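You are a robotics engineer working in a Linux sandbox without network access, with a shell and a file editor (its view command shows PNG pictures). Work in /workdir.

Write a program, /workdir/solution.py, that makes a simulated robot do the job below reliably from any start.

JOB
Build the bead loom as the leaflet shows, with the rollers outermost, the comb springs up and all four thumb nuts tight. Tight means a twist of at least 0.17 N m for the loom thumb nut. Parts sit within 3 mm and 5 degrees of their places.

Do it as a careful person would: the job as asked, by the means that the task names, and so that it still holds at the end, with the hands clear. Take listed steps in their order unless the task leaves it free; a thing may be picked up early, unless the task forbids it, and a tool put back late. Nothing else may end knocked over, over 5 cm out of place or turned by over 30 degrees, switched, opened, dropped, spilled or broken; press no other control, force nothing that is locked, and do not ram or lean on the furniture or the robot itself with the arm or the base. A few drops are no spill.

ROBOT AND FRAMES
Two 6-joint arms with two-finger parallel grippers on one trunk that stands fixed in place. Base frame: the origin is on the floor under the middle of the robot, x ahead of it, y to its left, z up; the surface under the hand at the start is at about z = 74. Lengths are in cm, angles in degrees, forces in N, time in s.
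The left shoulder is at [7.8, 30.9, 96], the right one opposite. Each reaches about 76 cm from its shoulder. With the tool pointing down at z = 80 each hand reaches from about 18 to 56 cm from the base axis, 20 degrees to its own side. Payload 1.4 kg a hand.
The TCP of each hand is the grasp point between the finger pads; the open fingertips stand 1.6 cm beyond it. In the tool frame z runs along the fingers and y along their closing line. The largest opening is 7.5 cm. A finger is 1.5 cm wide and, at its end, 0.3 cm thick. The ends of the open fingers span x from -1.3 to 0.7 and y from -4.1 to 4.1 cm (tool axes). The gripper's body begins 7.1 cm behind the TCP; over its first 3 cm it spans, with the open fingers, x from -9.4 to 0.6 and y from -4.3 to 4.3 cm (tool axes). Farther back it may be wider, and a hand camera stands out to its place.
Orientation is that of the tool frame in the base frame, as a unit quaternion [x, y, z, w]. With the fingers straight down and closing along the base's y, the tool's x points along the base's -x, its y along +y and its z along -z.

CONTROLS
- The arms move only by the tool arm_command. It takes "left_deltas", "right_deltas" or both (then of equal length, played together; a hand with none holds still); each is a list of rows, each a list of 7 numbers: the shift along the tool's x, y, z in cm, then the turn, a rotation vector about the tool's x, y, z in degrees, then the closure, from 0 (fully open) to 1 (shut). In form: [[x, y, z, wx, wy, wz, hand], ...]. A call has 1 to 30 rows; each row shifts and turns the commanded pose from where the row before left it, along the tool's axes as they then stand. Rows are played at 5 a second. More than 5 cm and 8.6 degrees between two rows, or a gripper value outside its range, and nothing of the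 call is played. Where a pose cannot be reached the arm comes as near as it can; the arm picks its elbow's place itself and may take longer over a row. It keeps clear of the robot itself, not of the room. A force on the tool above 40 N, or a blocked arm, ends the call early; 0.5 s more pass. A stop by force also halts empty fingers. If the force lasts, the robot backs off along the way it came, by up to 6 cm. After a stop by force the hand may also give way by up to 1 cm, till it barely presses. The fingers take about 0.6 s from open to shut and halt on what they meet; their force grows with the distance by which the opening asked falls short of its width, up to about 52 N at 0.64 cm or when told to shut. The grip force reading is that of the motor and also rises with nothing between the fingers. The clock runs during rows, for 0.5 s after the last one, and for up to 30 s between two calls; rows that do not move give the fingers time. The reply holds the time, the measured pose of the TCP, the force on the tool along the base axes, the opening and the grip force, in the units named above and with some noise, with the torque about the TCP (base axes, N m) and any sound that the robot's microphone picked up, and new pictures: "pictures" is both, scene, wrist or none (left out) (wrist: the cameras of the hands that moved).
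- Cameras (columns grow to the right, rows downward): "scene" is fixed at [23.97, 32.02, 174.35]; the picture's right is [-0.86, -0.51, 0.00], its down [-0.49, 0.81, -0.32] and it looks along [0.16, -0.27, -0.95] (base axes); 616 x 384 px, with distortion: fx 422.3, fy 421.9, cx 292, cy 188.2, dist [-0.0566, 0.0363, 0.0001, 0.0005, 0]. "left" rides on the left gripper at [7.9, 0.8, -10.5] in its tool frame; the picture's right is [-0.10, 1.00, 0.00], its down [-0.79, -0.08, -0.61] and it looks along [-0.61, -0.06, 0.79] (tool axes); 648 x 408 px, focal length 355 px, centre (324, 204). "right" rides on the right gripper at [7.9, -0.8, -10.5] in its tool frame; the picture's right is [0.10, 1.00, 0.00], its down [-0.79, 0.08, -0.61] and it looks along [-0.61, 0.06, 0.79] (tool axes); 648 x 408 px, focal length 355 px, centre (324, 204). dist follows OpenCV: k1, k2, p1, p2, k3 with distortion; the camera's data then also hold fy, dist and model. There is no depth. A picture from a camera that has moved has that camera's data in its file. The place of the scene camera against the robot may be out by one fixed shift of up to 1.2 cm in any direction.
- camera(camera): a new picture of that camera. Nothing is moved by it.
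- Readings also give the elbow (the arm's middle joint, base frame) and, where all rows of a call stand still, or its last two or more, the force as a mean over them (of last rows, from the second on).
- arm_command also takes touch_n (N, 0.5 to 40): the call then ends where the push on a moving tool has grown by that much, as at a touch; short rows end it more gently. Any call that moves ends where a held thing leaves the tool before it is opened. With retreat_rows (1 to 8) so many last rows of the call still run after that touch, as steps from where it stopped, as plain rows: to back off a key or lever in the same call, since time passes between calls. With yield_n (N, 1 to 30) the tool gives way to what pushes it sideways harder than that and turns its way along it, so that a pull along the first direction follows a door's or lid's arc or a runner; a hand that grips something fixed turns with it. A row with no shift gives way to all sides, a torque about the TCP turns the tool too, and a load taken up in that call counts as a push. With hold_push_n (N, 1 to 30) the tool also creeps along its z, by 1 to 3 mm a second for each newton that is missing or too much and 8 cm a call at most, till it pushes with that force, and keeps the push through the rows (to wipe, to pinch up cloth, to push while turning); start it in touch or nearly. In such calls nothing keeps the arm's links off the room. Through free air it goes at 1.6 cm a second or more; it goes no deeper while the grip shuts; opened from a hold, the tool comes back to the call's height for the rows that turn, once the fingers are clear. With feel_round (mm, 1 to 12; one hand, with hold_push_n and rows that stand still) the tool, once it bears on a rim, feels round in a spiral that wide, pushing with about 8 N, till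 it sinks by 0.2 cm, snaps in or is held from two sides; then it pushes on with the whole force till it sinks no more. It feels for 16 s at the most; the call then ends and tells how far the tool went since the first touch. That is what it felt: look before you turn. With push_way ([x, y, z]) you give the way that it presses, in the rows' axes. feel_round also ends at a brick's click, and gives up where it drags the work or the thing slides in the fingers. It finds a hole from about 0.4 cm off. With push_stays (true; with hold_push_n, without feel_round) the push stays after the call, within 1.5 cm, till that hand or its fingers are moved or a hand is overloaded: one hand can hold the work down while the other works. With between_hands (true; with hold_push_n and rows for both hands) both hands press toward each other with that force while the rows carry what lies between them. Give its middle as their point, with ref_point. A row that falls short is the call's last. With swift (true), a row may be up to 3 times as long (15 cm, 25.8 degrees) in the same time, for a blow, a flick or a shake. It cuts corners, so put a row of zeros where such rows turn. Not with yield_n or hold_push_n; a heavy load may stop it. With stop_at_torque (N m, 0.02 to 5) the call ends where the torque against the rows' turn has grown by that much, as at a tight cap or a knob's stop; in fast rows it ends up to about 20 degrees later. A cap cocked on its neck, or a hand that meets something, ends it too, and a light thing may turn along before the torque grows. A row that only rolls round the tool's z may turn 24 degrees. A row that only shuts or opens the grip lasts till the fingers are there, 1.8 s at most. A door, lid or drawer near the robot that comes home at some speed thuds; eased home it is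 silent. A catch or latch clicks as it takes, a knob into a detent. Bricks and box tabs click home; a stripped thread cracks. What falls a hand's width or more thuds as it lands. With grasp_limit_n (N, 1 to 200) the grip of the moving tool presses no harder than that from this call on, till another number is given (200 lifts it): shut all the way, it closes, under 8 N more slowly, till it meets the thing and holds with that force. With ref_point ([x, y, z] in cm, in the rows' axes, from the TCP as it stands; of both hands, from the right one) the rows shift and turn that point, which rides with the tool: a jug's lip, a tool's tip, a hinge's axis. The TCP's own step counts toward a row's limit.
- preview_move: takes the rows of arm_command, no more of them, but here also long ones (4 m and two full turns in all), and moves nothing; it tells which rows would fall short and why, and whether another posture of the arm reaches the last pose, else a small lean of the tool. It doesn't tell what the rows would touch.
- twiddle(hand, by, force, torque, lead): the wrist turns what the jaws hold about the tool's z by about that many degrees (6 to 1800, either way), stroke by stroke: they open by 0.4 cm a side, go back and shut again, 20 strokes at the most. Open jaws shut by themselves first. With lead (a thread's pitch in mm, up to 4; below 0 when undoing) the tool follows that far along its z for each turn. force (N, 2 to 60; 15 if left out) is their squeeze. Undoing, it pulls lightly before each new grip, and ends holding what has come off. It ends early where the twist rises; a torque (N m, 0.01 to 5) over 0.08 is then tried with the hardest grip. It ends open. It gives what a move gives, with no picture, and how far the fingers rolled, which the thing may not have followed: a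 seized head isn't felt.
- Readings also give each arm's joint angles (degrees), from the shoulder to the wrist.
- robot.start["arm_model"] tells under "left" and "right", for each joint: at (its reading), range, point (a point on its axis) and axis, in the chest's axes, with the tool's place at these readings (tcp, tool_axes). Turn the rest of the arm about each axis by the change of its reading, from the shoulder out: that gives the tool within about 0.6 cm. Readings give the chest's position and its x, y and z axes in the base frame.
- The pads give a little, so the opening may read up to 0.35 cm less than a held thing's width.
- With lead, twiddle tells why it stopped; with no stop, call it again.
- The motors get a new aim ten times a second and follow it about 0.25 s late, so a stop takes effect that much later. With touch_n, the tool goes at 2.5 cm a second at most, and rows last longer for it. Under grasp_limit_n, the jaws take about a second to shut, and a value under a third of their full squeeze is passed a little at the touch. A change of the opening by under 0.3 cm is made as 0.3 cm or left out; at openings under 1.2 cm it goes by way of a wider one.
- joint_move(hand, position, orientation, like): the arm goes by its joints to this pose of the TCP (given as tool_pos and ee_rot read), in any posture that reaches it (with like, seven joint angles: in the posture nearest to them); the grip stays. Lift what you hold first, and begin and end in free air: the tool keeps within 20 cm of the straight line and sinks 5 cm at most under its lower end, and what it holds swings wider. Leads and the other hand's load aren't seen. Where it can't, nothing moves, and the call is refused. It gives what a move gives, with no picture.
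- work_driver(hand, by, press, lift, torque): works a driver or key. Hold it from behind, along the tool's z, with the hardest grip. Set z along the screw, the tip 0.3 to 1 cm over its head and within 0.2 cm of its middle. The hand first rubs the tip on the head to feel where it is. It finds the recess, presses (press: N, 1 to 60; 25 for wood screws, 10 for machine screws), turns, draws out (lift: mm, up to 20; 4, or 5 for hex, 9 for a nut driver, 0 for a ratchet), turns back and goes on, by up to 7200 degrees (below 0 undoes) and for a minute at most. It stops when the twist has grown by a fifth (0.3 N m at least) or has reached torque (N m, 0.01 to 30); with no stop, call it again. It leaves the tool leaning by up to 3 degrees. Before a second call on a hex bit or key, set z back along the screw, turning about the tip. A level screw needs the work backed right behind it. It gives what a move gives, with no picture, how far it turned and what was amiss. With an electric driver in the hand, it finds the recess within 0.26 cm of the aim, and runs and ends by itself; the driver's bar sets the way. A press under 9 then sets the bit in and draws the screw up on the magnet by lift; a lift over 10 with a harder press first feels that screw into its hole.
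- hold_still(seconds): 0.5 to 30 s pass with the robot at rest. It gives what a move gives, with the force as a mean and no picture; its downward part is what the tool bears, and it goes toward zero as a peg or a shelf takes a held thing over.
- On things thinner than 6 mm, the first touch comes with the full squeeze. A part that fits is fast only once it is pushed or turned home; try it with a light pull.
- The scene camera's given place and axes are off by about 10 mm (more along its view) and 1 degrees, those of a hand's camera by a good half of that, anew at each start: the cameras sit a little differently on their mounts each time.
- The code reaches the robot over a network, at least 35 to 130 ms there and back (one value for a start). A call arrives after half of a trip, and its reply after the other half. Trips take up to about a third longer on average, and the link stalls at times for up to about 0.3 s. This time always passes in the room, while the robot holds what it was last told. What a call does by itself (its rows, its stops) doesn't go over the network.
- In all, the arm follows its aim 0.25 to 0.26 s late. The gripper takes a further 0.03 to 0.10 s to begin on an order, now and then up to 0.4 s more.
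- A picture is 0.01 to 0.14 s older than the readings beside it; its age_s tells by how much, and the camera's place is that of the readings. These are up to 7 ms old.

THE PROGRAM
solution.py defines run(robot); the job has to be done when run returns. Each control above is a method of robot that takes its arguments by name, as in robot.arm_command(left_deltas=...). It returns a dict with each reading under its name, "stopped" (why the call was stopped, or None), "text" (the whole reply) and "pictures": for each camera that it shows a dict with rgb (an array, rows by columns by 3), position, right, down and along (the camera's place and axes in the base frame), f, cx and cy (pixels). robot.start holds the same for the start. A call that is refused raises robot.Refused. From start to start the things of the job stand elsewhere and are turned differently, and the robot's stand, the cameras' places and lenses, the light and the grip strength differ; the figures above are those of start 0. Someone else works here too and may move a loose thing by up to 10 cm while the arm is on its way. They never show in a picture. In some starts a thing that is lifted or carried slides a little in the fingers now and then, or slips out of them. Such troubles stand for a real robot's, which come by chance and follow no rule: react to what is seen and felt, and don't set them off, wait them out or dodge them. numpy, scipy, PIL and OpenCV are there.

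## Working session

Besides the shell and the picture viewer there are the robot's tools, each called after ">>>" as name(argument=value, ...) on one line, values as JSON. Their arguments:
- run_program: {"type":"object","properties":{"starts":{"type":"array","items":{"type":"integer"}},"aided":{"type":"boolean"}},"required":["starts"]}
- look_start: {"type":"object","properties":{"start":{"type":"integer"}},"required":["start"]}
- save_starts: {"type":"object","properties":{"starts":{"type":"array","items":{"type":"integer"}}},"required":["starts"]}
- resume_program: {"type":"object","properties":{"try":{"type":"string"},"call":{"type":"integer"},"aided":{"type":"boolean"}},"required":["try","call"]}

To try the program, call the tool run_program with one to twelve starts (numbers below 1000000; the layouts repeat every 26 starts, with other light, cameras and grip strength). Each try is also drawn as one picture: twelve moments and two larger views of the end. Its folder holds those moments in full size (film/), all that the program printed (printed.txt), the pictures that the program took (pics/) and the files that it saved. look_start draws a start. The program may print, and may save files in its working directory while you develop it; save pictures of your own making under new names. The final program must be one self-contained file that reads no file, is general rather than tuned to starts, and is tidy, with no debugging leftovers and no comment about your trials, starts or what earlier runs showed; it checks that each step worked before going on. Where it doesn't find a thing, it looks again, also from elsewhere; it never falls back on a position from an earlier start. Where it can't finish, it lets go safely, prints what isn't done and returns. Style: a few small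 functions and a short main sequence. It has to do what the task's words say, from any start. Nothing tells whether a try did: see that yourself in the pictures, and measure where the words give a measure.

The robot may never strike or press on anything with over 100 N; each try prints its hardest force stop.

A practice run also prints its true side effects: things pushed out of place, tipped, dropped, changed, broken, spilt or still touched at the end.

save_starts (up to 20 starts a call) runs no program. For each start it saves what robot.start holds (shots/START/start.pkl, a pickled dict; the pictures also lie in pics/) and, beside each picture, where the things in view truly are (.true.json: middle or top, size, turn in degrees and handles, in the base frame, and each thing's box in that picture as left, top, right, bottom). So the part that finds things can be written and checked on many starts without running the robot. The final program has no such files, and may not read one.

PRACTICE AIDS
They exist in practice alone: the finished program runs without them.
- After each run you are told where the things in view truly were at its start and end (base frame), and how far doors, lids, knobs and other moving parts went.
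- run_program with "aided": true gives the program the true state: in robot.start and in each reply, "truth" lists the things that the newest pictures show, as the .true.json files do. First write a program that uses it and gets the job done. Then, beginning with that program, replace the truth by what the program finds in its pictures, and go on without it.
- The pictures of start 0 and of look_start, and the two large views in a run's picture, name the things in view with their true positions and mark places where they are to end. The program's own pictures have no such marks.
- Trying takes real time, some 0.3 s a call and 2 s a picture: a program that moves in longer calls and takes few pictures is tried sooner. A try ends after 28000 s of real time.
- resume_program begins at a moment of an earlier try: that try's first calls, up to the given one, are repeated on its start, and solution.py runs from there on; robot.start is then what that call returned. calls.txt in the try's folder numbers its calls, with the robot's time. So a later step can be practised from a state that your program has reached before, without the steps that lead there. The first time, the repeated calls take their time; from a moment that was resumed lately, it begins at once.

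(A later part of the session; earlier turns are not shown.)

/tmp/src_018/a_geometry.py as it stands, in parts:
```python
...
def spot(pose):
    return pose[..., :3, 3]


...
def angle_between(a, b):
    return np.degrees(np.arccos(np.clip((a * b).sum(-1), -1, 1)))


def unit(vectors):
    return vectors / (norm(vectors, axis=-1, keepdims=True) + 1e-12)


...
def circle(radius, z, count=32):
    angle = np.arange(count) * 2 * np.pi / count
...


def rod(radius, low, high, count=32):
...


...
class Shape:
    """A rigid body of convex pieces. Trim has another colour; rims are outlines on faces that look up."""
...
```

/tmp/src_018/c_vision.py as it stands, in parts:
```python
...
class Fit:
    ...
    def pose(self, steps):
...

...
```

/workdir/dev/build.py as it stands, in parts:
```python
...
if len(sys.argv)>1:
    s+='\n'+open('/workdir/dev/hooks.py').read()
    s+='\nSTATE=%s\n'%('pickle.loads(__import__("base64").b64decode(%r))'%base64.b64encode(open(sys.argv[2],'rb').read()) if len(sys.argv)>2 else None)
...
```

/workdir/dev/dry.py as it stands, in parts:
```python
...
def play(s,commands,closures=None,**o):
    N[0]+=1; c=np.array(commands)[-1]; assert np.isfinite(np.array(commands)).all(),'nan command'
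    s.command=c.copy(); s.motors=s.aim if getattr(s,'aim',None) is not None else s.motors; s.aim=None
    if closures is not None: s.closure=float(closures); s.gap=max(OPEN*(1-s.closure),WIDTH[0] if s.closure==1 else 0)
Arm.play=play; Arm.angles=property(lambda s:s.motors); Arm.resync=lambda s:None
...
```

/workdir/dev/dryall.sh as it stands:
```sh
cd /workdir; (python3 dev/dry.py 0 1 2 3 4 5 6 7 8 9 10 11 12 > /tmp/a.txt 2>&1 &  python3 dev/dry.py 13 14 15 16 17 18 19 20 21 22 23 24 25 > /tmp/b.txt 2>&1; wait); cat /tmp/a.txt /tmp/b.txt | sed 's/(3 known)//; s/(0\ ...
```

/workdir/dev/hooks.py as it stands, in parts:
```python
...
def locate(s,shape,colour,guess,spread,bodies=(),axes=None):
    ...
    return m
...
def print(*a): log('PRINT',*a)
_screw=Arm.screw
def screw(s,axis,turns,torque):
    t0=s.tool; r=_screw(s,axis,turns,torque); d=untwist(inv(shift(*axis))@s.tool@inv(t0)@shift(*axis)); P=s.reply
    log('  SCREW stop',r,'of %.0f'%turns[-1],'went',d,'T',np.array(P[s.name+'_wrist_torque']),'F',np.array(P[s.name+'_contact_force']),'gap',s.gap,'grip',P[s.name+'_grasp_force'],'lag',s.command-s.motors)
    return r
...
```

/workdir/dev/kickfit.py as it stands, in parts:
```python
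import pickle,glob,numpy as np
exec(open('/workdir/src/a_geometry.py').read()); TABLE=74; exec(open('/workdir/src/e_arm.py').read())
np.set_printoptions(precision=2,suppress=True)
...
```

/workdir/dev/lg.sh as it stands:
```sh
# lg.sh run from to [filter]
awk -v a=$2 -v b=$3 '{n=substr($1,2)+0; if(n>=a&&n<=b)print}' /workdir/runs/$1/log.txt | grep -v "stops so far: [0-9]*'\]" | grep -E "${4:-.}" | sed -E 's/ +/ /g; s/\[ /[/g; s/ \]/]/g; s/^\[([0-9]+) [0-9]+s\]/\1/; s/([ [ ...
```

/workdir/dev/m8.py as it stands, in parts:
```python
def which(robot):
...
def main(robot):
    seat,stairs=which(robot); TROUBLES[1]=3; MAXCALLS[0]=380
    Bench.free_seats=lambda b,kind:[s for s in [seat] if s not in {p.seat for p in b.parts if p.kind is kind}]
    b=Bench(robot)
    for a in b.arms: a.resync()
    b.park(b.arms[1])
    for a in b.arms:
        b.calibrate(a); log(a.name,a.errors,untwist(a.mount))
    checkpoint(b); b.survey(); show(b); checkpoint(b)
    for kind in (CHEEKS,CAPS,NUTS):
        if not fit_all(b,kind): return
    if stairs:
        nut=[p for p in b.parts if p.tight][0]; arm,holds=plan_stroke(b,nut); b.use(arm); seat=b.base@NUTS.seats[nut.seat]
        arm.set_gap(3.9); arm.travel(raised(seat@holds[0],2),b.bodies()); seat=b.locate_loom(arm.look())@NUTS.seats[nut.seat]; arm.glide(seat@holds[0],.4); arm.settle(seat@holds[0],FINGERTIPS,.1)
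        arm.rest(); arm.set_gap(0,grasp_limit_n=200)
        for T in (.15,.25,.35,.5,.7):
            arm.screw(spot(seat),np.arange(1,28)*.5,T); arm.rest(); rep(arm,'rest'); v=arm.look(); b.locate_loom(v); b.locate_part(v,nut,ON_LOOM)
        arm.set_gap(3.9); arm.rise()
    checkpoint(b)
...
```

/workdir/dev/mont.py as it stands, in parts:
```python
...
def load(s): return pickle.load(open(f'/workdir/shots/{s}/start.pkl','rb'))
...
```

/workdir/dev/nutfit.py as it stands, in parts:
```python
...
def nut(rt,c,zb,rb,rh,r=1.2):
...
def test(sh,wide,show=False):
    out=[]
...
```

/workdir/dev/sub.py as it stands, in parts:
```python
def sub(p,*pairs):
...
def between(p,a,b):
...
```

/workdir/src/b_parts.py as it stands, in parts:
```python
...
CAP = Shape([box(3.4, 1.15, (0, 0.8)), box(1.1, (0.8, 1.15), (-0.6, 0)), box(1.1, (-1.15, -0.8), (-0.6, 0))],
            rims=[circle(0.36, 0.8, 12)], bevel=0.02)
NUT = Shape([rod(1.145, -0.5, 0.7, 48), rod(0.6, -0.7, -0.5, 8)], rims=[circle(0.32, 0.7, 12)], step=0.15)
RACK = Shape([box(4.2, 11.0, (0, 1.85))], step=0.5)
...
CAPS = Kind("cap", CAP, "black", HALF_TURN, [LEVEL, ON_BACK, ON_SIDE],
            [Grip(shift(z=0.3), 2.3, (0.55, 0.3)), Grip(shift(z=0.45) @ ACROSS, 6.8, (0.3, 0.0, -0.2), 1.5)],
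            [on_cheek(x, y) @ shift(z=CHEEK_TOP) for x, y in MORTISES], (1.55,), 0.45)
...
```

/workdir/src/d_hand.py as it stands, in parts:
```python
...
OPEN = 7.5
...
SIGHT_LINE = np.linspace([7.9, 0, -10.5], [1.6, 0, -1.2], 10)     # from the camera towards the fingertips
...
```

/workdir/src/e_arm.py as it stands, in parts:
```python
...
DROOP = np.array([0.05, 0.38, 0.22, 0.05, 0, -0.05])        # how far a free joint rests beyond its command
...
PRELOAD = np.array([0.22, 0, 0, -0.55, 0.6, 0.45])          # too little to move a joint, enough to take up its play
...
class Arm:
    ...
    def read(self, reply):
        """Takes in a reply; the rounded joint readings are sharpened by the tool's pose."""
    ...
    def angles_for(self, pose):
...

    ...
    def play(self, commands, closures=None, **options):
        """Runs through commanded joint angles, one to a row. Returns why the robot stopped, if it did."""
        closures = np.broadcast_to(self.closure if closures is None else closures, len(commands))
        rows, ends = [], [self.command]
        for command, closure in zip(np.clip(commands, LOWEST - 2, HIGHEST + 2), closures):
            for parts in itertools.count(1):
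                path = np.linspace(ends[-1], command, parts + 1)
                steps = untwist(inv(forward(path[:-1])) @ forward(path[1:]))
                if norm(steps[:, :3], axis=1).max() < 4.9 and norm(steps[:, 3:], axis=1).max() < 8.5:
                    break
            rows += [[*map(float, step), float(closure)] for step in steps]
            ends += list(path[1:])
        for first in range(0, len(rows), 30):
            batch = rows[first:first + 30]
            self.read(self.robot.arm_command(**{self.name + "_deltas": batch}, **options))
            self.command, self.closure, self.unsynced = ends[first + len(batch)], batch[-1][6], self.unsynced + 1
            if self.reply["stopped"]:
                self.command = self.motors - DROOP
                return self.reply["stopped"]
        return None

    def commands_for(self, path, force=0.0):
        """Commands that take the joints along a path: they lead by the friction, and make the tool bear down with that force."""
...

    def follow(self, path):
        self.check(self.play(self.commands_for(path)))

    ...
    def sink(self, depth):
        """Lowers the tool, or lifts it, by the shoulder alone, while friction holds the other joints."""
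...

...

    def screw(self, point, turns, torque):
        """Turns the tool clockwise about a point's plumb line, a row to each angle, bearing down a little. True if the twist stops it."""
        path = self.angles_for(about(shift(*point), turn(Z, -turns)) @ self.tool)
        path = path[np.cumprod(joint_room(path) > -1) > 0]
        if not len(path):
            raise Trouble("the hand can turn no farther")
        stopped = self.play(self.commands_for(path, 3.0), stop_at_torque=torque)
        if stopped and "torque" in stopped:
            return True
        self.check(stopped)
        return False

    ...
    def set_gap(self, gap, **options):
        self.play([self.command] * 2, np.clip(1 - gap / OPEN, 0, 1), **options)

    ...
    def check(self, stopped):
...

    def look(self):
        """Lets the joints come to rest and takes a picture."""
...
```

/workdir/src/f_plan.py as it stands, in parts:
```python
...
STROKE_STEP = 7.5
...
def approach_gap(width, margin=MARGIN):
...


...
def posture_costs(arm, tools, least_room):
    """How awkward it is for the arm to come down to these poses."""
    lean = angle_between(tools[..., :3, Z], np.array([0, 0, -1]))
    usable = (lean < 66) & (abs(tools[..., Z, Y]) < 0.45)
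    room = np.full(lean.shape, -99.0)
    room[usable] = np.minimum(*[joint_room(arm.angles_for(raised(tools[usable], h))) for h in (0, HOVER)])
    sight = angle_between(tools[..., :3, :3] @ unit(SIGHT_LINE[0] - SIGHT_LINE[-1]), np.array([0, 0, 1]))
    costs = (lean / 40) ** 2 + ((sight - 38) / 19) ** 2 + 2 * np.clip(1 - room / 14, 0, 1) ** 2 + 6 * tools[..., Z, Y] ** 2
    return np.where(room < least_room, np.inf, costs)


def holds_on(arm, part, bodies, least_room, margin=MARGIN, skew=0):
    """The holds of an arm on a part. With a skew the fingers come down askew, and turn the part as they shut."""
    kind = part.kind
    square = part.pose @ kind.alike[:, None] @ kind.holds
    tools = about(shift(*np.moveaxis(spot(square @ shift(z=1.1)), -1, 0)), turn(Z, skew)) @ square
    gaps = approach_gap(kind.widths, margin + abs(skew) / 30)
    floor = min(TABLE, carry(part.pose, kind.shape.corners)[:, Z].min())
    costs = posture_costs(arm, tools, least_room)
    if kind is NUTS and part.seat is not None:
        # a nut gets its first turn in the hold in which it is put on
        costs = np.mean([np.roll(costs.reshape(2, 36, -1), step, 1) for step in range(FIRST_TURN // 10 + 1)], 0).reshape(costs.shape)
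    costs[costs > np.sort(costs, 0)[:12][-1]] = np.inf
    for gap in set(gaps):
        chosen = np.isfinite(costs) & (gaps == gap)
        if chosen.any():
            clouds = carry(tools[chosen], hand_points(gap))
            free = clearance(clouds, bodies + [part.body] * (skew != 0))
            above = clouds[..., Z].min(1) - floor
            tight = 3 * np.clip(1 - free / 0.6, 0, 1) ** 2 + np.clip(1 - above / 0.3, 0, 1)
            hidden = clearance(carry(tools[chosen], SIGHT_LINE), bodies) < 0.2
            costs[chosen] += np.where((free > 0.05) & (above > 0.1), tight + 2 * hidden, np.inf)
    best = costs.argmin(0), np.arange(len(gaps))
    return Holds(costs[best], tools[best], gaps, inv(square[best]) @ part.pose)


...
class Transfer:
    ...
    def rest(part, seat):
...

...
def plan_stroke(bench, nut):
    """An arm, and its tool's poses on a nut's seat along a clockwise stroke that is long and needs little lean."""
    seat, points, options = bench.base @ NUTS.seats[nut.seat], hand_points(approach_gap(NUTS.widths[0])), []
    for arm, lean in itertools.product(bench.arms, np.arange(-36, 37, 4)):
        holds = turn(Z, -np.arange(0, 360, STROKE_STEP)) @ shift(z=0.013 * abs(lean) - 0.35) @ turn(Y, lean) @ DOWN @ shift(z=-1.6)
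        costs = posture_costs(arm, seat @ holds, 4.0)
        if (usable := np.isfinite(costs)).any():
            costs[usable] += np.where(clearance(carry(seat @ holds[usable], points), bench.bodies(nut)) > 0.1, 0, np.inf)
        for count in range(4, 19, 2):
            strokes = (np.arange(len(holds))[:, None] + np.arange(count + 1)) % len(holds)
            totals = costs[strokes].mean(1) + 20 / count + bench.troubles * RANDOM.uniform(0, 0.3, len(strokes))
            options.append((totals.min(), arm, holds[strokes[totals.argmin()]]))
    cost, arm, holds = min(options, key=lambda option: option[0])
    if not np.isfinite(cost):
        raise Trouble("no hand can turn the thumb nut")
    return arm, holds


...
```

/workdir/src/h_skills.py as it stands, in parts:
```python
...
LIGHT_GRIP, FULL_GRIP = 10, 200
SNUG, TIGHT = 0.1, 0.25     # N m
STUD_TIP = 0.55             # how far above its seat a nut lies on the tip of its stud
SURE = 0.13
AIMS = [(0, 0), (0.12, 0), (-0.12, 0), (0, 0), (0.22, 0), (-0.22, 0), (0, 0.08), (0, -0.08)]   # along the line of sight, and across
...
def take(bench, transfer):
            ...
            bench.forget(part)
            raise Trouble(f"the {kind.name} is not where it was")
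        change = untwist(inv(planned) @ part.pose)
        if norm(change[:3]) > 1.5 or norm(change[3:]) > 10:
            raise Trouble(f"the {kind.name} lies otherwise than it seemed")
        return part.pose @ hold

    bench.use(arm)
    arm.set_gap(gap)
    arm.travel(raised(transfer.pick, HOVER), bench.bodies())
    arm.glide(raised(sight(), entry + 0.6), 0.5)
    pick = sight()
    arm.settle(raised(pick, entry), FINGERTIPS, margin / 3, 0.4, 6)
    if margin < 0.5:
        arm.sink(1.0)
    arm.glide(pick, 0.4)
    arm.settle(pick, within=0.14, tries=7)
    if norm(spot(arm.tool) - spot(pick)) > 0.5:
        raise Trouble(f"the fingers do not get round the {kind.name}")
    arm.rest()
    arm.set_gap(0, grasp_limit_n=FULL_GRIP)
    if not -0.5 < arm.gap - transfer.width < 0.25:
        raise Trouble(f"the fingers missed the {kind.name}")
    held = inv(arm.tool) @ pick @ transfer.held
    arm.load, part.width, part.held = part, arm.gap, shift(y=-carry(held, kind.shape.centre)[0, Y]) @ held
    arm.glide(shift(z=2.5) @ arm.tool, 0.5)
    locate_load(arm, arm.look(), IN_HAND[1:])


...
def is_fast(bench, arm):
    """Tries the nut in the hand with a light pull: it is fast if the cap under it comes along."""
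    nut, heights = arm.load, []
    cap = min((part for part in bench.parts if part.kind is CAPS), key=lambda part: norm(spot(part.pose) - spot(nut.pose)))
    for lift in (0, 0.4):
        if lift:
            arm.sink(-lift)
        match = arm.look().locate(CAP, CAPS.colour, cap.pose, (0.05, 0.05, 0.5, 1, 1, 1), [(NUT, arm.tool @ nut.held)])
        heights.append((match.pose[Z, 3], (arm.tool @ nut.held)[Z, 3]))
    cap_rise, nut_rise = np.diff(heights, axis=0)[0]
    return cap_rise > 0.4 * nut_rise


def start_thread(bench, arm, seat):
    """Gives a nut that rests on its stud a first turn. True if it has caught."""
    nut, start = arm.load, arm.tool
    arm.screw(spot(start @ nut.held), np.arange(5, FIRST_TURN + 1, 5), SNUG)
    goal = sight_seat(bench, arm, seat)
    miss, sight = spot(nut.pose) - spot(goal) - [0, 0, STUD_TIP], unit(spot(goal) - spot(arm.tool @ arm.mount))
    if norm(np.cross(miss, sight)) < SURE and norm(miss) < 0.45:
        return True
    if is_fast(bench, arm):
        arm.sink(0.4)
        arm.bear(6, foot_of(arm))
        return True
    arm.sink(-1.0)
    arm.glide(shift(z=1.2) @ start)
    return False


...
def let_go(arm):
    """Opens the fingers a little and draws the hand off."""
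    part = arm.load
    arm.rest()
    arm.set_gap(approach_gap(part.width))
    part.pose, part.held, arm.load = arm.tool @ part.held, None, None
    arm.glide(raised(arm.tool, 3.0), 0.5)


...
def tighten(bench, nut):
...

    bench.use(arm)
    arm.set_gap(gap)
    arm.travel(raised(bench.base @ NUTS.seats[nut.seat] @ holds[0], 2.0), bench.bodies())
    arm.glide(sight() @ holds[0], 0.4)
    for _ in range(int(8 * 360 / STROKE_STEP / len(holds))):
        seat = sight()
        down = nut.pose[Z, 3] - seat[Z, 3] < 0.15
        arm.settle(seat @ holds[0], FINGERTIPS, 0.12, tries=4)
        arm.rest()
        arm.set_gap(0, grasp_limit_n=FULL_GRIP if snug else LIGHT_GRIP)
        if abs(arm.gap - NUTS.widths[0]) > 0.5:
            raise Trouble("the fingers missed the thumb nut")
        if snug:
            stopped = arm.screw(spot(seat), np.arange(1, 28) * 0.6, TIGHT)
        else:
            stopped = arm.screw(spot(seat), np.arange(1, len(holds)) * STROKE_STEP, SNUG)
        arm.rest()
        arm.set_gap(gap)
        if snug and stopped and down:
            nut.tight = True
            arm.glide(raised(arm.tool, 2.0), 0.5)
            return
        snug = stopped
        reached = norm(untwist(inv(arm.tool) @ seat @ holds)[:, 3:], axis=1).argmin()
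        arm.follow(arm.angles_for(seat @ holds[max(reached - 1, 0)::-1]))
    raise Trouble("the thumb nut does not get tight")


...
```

```bash
cd /workdir; python3 - <<'E'
__name__='x'
exec(open('/workdir/dev/nutfit.py').read())
for p in [(1.13,.08,-.27,1.13,.75),(1.125,.07,-.27,1.125,.7),(1.13,.07,-.27,1.13,.7,1.19),(1.13,.06,-.28,1.13,.7,1.18),(1.135,.06,-.25,1.135,.75,1.2)]: print(p,test(nut(*p),0))
E
cat /tmp/dry_out.txt | cut -c1-200 | head -30;  W=200 bash dev/lg.sh 019_start19 196 256 "nutmiss|h |CAP n|fast|TEXT|settle|SCREW"
```

```text
(1.13, 0.08, -0.27, 1.13, 0.75) depth err +0.07±0.06 +0.01±0.01 +0.06±0.08 e 0.92 cl 0.76 n 53
(1.125, 0.07, -0.27, 1.125, 0.7) depth err -0.05±0.07 +0.04±0.01 +0.10±0.08 e 0.93 cl 0.73 n 51
(1.13, 0.07, -0.27, 1.13, 0.7, 1.19) depth err -0.04±0.07 -0.02±0.01 +0.05±0.07 e 0.93 cl 0.76 n 52
(1.13, 0.06, -0.28, 1.13, 0.7, 1.18) depth err -0.02±0.07 -0.02±0.01 +0.05±0.07 e 0.93 cl 0.77 n 53
(1.135, 0.06, -0.25, 1.135, 0.75, 1.2) depth err +0.08±0.05 +0.06±0.01 +0.10±0.08 e 0.90 cl 0.69 n 52
0 | l1 l3 E l0(8.2) E l2(2.1) | tight l1(3.8) r0 | r0 COMr(2.7) l1 | skew20 l1(12.4) E r0(6.9) skew20 l3(6.8) r2(5.2) |  THUr(3.0) l1 <l 8/135> r0(3.0) <r 20/120> r2 <r 4/135> 49s 414
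1 | l1 CHEl(2.7) r0 l2(1.2) l3 | r0 r1(4.0) | r0 COMr(3.9) l1 | l1 E r0(4.6) l2(7.3) l3(1.8) |  r0 <r 8/135> r2 <r 4/135> THUr(9.7) l1 <l 4/135> 47s 432
2 | l1 l3 CHEl(2.7) r0 l2(1.3) | r0 r1(1.8) | r1(2.2) r0 | l1(1.5) l3 r0(1.7) r2 |  l1 <l 4/135> r0 <r 4/135> r2 <r 4/135> 28s 385
3 | l0 l1 l2 l3 | l1(1.0) r0 | COMr(3.0) l1 r0 | l1 l3 skew20 CAPr(8.9) l0 l2 |  THUr(13.6) l1 <l 4/135> r0 <r 4/135> r2 <l 4/135> 71s 438
4 | CHEl(4.1) r0(1.5) l1 l3 E CHEl(4.3) r2 | r0 ROLr(2.7) l1 | COMr(3.0) l1 r0(1.0) | E l1(4.8) E r0(10.2) skew40 l3(10.5) skew40 r2(14.2) |  r0(4.2) <r 24/105> r2 <r 4/135> THUr(10.1) l1(1.9) <l 16/1
5 | l1 l0 E l2 l3 | l1 r0 | r0 COMr(2.7) l1 | l1 l3 skew20 r0(12.3) l2 |  r0 <r 4/135> r2 <l 4/135> THUr(7.7) l1 <l 4/135> 51s 411
6 | l1 CHEl(2.7) r0 l2(1.2) l3 | r0 r1(4.0) | COMr(3.2) l1 r0 | r0(1.4) skew20 E r2(9.8) E l1(4.9) l3(3.5) |  l1 <l 4/135> r0(2.4) <r 8/135> r2 <r 4/135> 28s 412
7 | l1 l3 CHEl(2.8) r0 l2(1.2) | r0 r1(4.0) | COMr(3.9) l1 r0 | l1 E r0(8.1) r2(2.7) l3(2.9) |  r0 <r 8/135> r2 <r 4/135> THUr(4.5) l1 <l 4/135> 38s 434
8 | l0(1.8) l1 l2 l3 | r1(1.3) r0 | r0 r1(3.4) | r0(1.1) l1 r2 l3 |  r0 <r 4/135> r2 <r 4/135> THUr(2.8) l1 <l 4/135> 36s 389
9 | l1 l3 CHEl(4.4) E r0(1.8) l2(1.1) | r0 tight l1(3.8) | r0 COMr(3.1) l1 | l1(3.6) E l3(6.2) E r0(6.3) skew40 l2(14.1) |  r0(6.0) <r 20/120> r2(2.2) <r 4/135> THUr(12.8) l1 <l 8/135> 50s 437
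10 | l1 l3 E l0(3.1) l2 | l1 r0 | r0(2.0) COMr(3.9) l1 | E l1(3.5) E l0(7.0) skew40 r2(14.0) E l3(5.7) |  r0(5.5) <l 24/90> r2 <l 8/135> THUr(15.9) l1 <l 8/135> 53s 414
11 | l1 CHEl(4.4) E r0(1.8) l2(1.1) l3 | tight l1(3.8) r0 | r0 COMr(4.3) l1 | l1(2.0) r0(8.6) l2(5.7) E l3(10.2) |  l1 <l 8/135> r0(4.2) <r 20/120> r2 <r 4/135> 34s 410
12 | l1 CHEl(2.7) r0 l2(1.2) l3 | l1(1.2) r0 | r0 COMr(2.7) l1 | l1(1.0) l3(3.0) r0(2.8) r2(5.5) |  r0 <r 8/135> r2 <r 4/135> THUr(5.8) l1 <l 4/135> 45s 428
13 | l1 l3 E l0(3.1) l2 | tight l1(1.2) r0(2.9) | r0 COMr(2.7) l1 | l1(1.0) E r0(6.0) E l2(5.2) l3 |  r0(1.5) <r 16/135> r2 <r 4/135> THUr(8.0) l1 <l 4/135> 43s 411
14 | l1 l3 CHEl(4.4) E r0(1.8) l2(1.1) | ROLr(3.5) l1 r0(1.6) | r0 COMr(2.7) l1 | skew40 r0(10.5) E l1(4.8) skew40 l2(10.6) E l3(11.4) |  l1 <l 8/135> r0(3.0) <r 20/120> r2(5.4) <r 4/135> 47s 437
15 | l1 l0(2.8) l3 l2 | r0 l1(1.0) | r0 COMr(3.9) l1 | l1 skew40 r0(10.8) E l3(4.6) l2(6.5) |  THUr(2.7) l1 <l 4/135> r0(1.8) <r 16/135> r2 <r 4/135> 45s 410
16 | l1 l0 l2 l3 | l1 r0 | COMr(3.2) l1 r0 | l1 l3 r0(5.5) r2(2.4) |  l1(2.4) <l 4/135> r0(2.9) <l 12/135> r2 <l 4/135> 31s 385
17 | l1 l0 E l2 l3 | r0(1.1) l1 | r0(2.0) COMr(2.9) l1 | E l1(3.9) E l0(3.4) E r2(7.2) l3(5.5) |  l1(3.1) <l 4/135> r0(5.4) <l 12/135> r2(1.8) <l 4/135> 66s 389
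18 | l1 l3 CHEl(4.4) E r0(1.8) l2(1.1) | tight l1(3.8) r0 | COMr(3.2) l1 r0(1.5) | E l1(6.0) E r0(7.7) E l3(11.5) skew40 l2(8.7) |  r0(6.0) <r 20/120> r2 <r 4/135> THUr(11.5) l1 <l 8/135> 57s 439
19 | l1 l3 E l0(3.4) l2 | l1 r0 | r0(2.0) skew40 COMr(16.4) l1 | l1 E l0(7.1) skew40 r2(14.0) E l3(5.2) |  THUr(2.9) l1 <l 8/135> r0(8.6) <l 24/90> r2(1.4) <l 8/135> 48s 411
20 | E l0(2.2) l1 l2 l3 | r0 l1(1.2) | r0 COMr(4.0) l1 | l1 l0(6.2) l3 E r2(10.0) |  r0 <r 4/135> THUr(3.0) l1 <l 4/135> r2 <r 4/135> 47s 411
21 | E l0(2.2) l1 l2 l3 | r0 tight l1(3.8) | r0 COMr(4.0) l1 | l1 l3(1.1) E r0(3.6) r2(1.5) |  l1 <l 4/135> r0 <r 4/135> r2 <r 4/135> 24s 390
22 | l1 l3 E l0(6.3) l2(1.1) | r0 ROLr(3.4) l1 | r0 COMr(2.7) l1 | skew20 E l0(15.4) r2(1.8) l1(6.5) l3(4.2) |  r0(3.0) <r 20/120> r2 <r 4/135> THUr(9.4) l1 <l 8/135> 44s 434
23 | l1 l3 CHEl(4.4) E r0(1.8) l2(1.1) | l1(3.9) r0 | r0 COMr(3.2) l1 | E l1(4.8) skew20 l3(8.9) skew20 r0(11.5) E l2(10.1) |  THUr(11.3) l1 <l 8/135> r0(5.4) <r 20/120> r2(4.4) <r 4/135> 56s 436
24 | CHEl(2.8) r0 l1 CHEl(2.7) r2 l3 | r0 r1(3.9) | tight r0(2.4) COMr(4.8) l1 | r0 E l1(5.3) E l2(10.8) E l3(6.9) |  THUr(12.3) l1(1.0) <l 12/135> r0(3.1) <r 12/135> r2 <r 4/135> 53s 460
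25 | l1 l3 E l0(3.1) l2 | l1(1.0) r0 | COMr(3.4) l1 r0(2.1) | E l1(3.7) l0(9.4) E l3(5.4) skew40 r2(11.2) |  l1 <l 8/135> r0(12.7) <l 24/90> r2(1.9) <l 8/135> 38s 388
196 settle in 4 miss [.79 .26 .05 -.61 -.15 .01]
197 nutmiss [.03 .06 .78] perp .52 tilt [.74 .15] truth [42.9, 1.2, 84.5]
197 settle in 0 miss [.79 .08 .1 -.62 -.13 .]
197 rest h 1.33 xy [.03 .06] [.74 .15 -.] F [2.2 1.6 -.3]
198 sink h .24 xy [-.09 -.15] [.01 .95 -.11] F [-2.2 -2.8 -.4]
199 press h .09 xy [. -.02] [.38 .6 .04] F [3.6 1.8 9.5]
200 press h .09 xy [.02 -.01] [.38 .54 -.02] F [2.5 1.1 9.6]
201 press h -.07 xy [-.05 .02] [.37 .51 .05] F [-.2 .5 13.1]
202 press h -.07 xy [-.05 .02] [.37 .51 .05] F [.8 1.2 12.7]
204 nutmiss [-.01 -.01 -.28] perp .18 tilt [.39 .26] truth [42.9, 1.2, 83.4]
205 SCREW stop False of 70 went [.2 .07 .03 .49 -.31 -69.53] T [.02 -.02 .07] F [2.9 2.6 2.4] gap 2.27 grip 50.5 lag [-.45 -1.03 1.18 1.25 -.94 -1.2]
206 nutmiss [.06 .08 -.29] perp .12 tilt [.63 -.81] truth [42.4, 1.5, 83.4]
207 v59 CAP n57 e0.84 c0.96 at [42.13 -.63 81.2] d [.03 -.03 .05] [.13 .07 -.11]
209 v60 CAP n57 e0.77 c0.96 at [42.13 -.65 81.2] d [.03 -.05 .05] [.19 .05 -.14]
209 fast False
211 follow h 1.09 xy [-.01 -.14] [.03 .67 -.42] F [3.8 2.3 -.4]
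213 nutmiss [-. -.28 .44] perp .09 tilt [-.1 .76] truth [42.9, .9, 84.1]
216 settle in 3 miss [.73 .66 .33 -.38 -.18 -.01]
218 nutmiss [-.05 .18 .73] perp .59 tilt [.45 .13] truth [42.9, 1.4, 84.4]
220 settle in 2 miss [-.59 -.5 .14 -.61 -.08 .04]
221 nutmiss [. .28 .78] perp .69 tilt [.69 .12] truth [42.9, 1.5, 84.5]
223 settle in 2 miss [.08 -.38 .15 -.41 -.01 .06]
224 nutmiss [.03 .22 .8] perp .65 tilt [.53 .] truth [42.9, 1.4, 84.5]
224 settle in 0 miss [.28 -.55 .02 -.43 -. .]
224 rest h 1.35 xy [.03 .22] [.53 . -.] F [-1.1 -1.6 -1.]
225 sink h .25 xy [-.14 .04] [-.27 .92 -.03] F [-1.3 -1.6 -.3]
226 press h .13 xy [-.02 .18] [.24 .39 .12] F [1.9 2.3 9.4]
227 press h .13 xy [-. .19] [.23 .33 .12] F [2.1 2.1 8.5]
228 press h -.04 xy [-.03 .19] [.25 .35 .13] F [.8 1.6 13.9]
229 press h -.04 xy [-.03 .2] [.21 .28 .14] F [1.5 2.1 14.]
230 nutmiss [-.03 .13 -.29] perp .08 tilt [.26 .11] truth [42.9, 1.3, 83.4]
231 SCREW stop False of 70 went [-.01 -.12 .02 .13 -.27 -69.41] T [.09 -.06 .07] F [1. 1.4 .5] gap 2.27 grip 49.9 lag [-.48 -.62 .36 1.29 -.91 -1.31]
233 nutmiss [-.14 .09 -.27] perp .27 tilt [.25 -.62] truth [42.2, 1.5, 83.4]
234 v67 CAP n57 e0.86 c0.96 at [42.16 -.66 81.12] d [.02 -.03 -.03] [.09 .01 -.05]
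236 v68 CAP n57 e0.81 c0.96 at [42.16 -.67 81.15] d [.02 -.04 -.] [.11 .01 -.05]
236 fast True
240 TEXT arm_command None ['heard: thud']
```

```bash
cd /workdir; cat > /tmp/e5.py <<'E'
exec(open('dev/sub.py').read())
sub('src/b_parts.py',
('NUT = Shape([rod(1.145, -0.5, 0.7, 48), rod(0.6, -0.7, -0.5, 8)], rims=[circle(0.32, 0.7, 12)], step=0.15)',
 'NUT = Shape([np.vstack([rod(1.13, -0.28, 0.7, 48), rod(1.18, -0.22, 0.64, 48)]), rod(0.7, -0.7, -0.28, 24)],\n            rims=[circle(0.32, 0.7, 12)], step=0.12)'))
sub('src/f_plan.py',
('''    sight = angle_between(tools[..., :3, :3] @ unit(SIGHT_LINE[0] - SIGHT_LINE[-1]), np.array([0, 0, 1]))
    costs = (lean / 40) ** 2 + ((sight - 38) / 19) ** 2 + 2''','    costs = (lean / 40) ** 2 + 2'),
('''    costs = posture_costs(arm, tools, least_room)
    if kind''','''    sight = angle_between(tools[..., :3, :3] @ unit(SIGHT_LINE[0] - SIGHT_LINE[-1]), np.array([0, 0, 1]))
    costs = posture_costs(arm, tools, least_room) + ((sight - 38) / (40 if part.seat is None else 20)) ** 2
    if kind'''),
('for count in range(4, 19, 2):','for count in range(4, 29, 2):'),
('+ 20 / count +','+ 25 / count +'))
sub('src/e_arm.py',
('''                if norm(steps[:, :3], axis=1).max() < 4.9 and norm(steps[:, 3:], axis=1).max() < 8.5:''',
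 '''                if max(norm(steps[:, :3], axis=1).max() / 4.9, norm(steps[:, 3:], axis=1).max() / 8.5) < 1 + 2 * ("swift" in options):'''),
('''    def follow(self, path):
        self.check(self.play(self.commands_for(path)))''','''    def follow(self, path, **options):
        self.check(self.play(self.commands_for(path), **options))'''),
('def screw(self, point, turns, torque):','def screw(self, point, turns, torque, **options):'),
('stop_at_torque=torque)','stop_at_torque=torque, **options)'),
('''        self.play([self.command] * 2, np.clip(1 - gap / OPEN, 0, 1), **options)''',
'''        """Lets the joints come to rest and moves the fingers."""
        self.play([self.angles + PRELOAD - DROOP] * 4, np.repeat([self.closure, np.clip(1 - gap / OPEN, 0, 1)], 2), **options)'''))
sub('src/h_skills.py',
('    arm.rest()\n    arm.set_gap(0, grasp_limit_n=FULL_GRIP)','    arm.set_gap(0, grasp_limit_n=FULL_GRIP)'),
('    arm.rest()\n    arm.set_gap(approach_gap(part.width))','    arm.set_gap(approach_gap(part.width))'),
('        arm.rest()\n        arm.set_gap(0, grasp_limit_n=FULL_GRIP if','        arm.set_gap(0, grasp_limit_n=FULL_GRIP if'),
('        arm.rest()\n        arm.set_gap(gap)','        arm.set_gap(gap)'),
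('np.arange(1, len(holds)) * STROKE_STEP, SNUG)','np.arange(2, len(holds), 2) * STROKE_STEP, SNUG, swift=True)'),
('arm.follow(arm.angles_for(seat @ holds[max(reached - 1, 0)::-1]))','arm.follow(arm.angles_for(seat @ holds[:max(reached, 1):2][::-1]), swift=True)'),
('FINGERTIPS, 0.12, tries=4)','FINGERTIPS, 0.15, tries=3)'),
(between('src/h_skills.py','    nut, heights = arm.load','def start_thread'),'''    nut = arm.load
    cap = min((part for part in bench.parts if part.kind is CAPS), key=lambda part: norm(spot(part.pose) - spot(nut.pose)))

    def heights():
        match = arm.look().locate(CAP, CAPS.colour, cap.pose, (0.05, 0.05, 0.5, 1, 1, 1), [(NUT, arm.tool @ nut.held)])
        return np.array([match.pose[Z, 3], (arm.tool @ nut.held)[Z, 3]])

    before = heights()
    for _ in range(4):
        if (rise := (arm.tool @ nut.held)[Z, 3] - before[1]) < 0.3:
            arm.sink(rise - 0.45)
    cap_rise, nut_rise = heights() - before
    return cap_rise > 0.4 * nut_rise or nut_rise < 0.2


'''),
('< SURE and norm(miss) < 0.45','< SURE and norm(miss) < 0.25'),('STUD_TIP = 0.55','STUD_TIP = 0.58'),('SURE = 0.13','SURE = 0.1'),
)
sub('dev/hooks.py',("def screw(s,axis,turns,torque):\n    t0=s.tool; r=_screw(s,axis,turns,torque);","def screw(s,axis,turns,torque,**o):\n    t0=s.tool; r=_screw(s,axis,turns,torque,**o);"))
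sub('dev/dry.py',("s.closure=float(closures)","s.closure=float(np.ravel(closures)[-1])"))
sub('dev/m8.py',("seat,stairs=which(robot);","h=int(round(robot.start['left_tool_pos'][0]*100)); seat,stairs=h%4,1;"),("MAXCALLS[0]=380","MAXCALLS[0]=370"))
E
python3 /tmp/e5.py; python3 - <<'E'
import pickle
for s in range(26): print(s,int(round(pickle.load(open(f'/workdir/shots/{s}/start.pkl','rb'))['left_tool_pos'][0]*100))%4,end='; ')
E
timeout 500 python3 dev/dry.py 4 | cut -c1-300; python3 dev/build.py dev/m8.py
```

```text
0 1; 1 3; 2 3; 3 3; 4 0; 5 2; 6 3; 7 3; 8 2; 9 2; 10 0; 11 2; 12 2; 13 3; 14 1; 15 1; 16 2; 17 3; 18 2; 19 3; 20 2; 21 3; 22 2; 23 0; 24 2; 25 0; 4 | CHEl(3.7) r0(1.1) l1(0.4) l3(0.0) E l2(4.0) | r0(0.3) ROLr(2.6) l1(0.1) | COMr(2.9) l1(0.2) r0(0.7) | E l1(3.9) E r0(7.5) skew20 l2(9.1) E CAPr(9.2) l3(0.1) | (3 known) r0(3.3) <r 28/120> r2(0.7) <r 4/210> THUr(6.9) l1(1.6) <l 24/150> 23s 449
```

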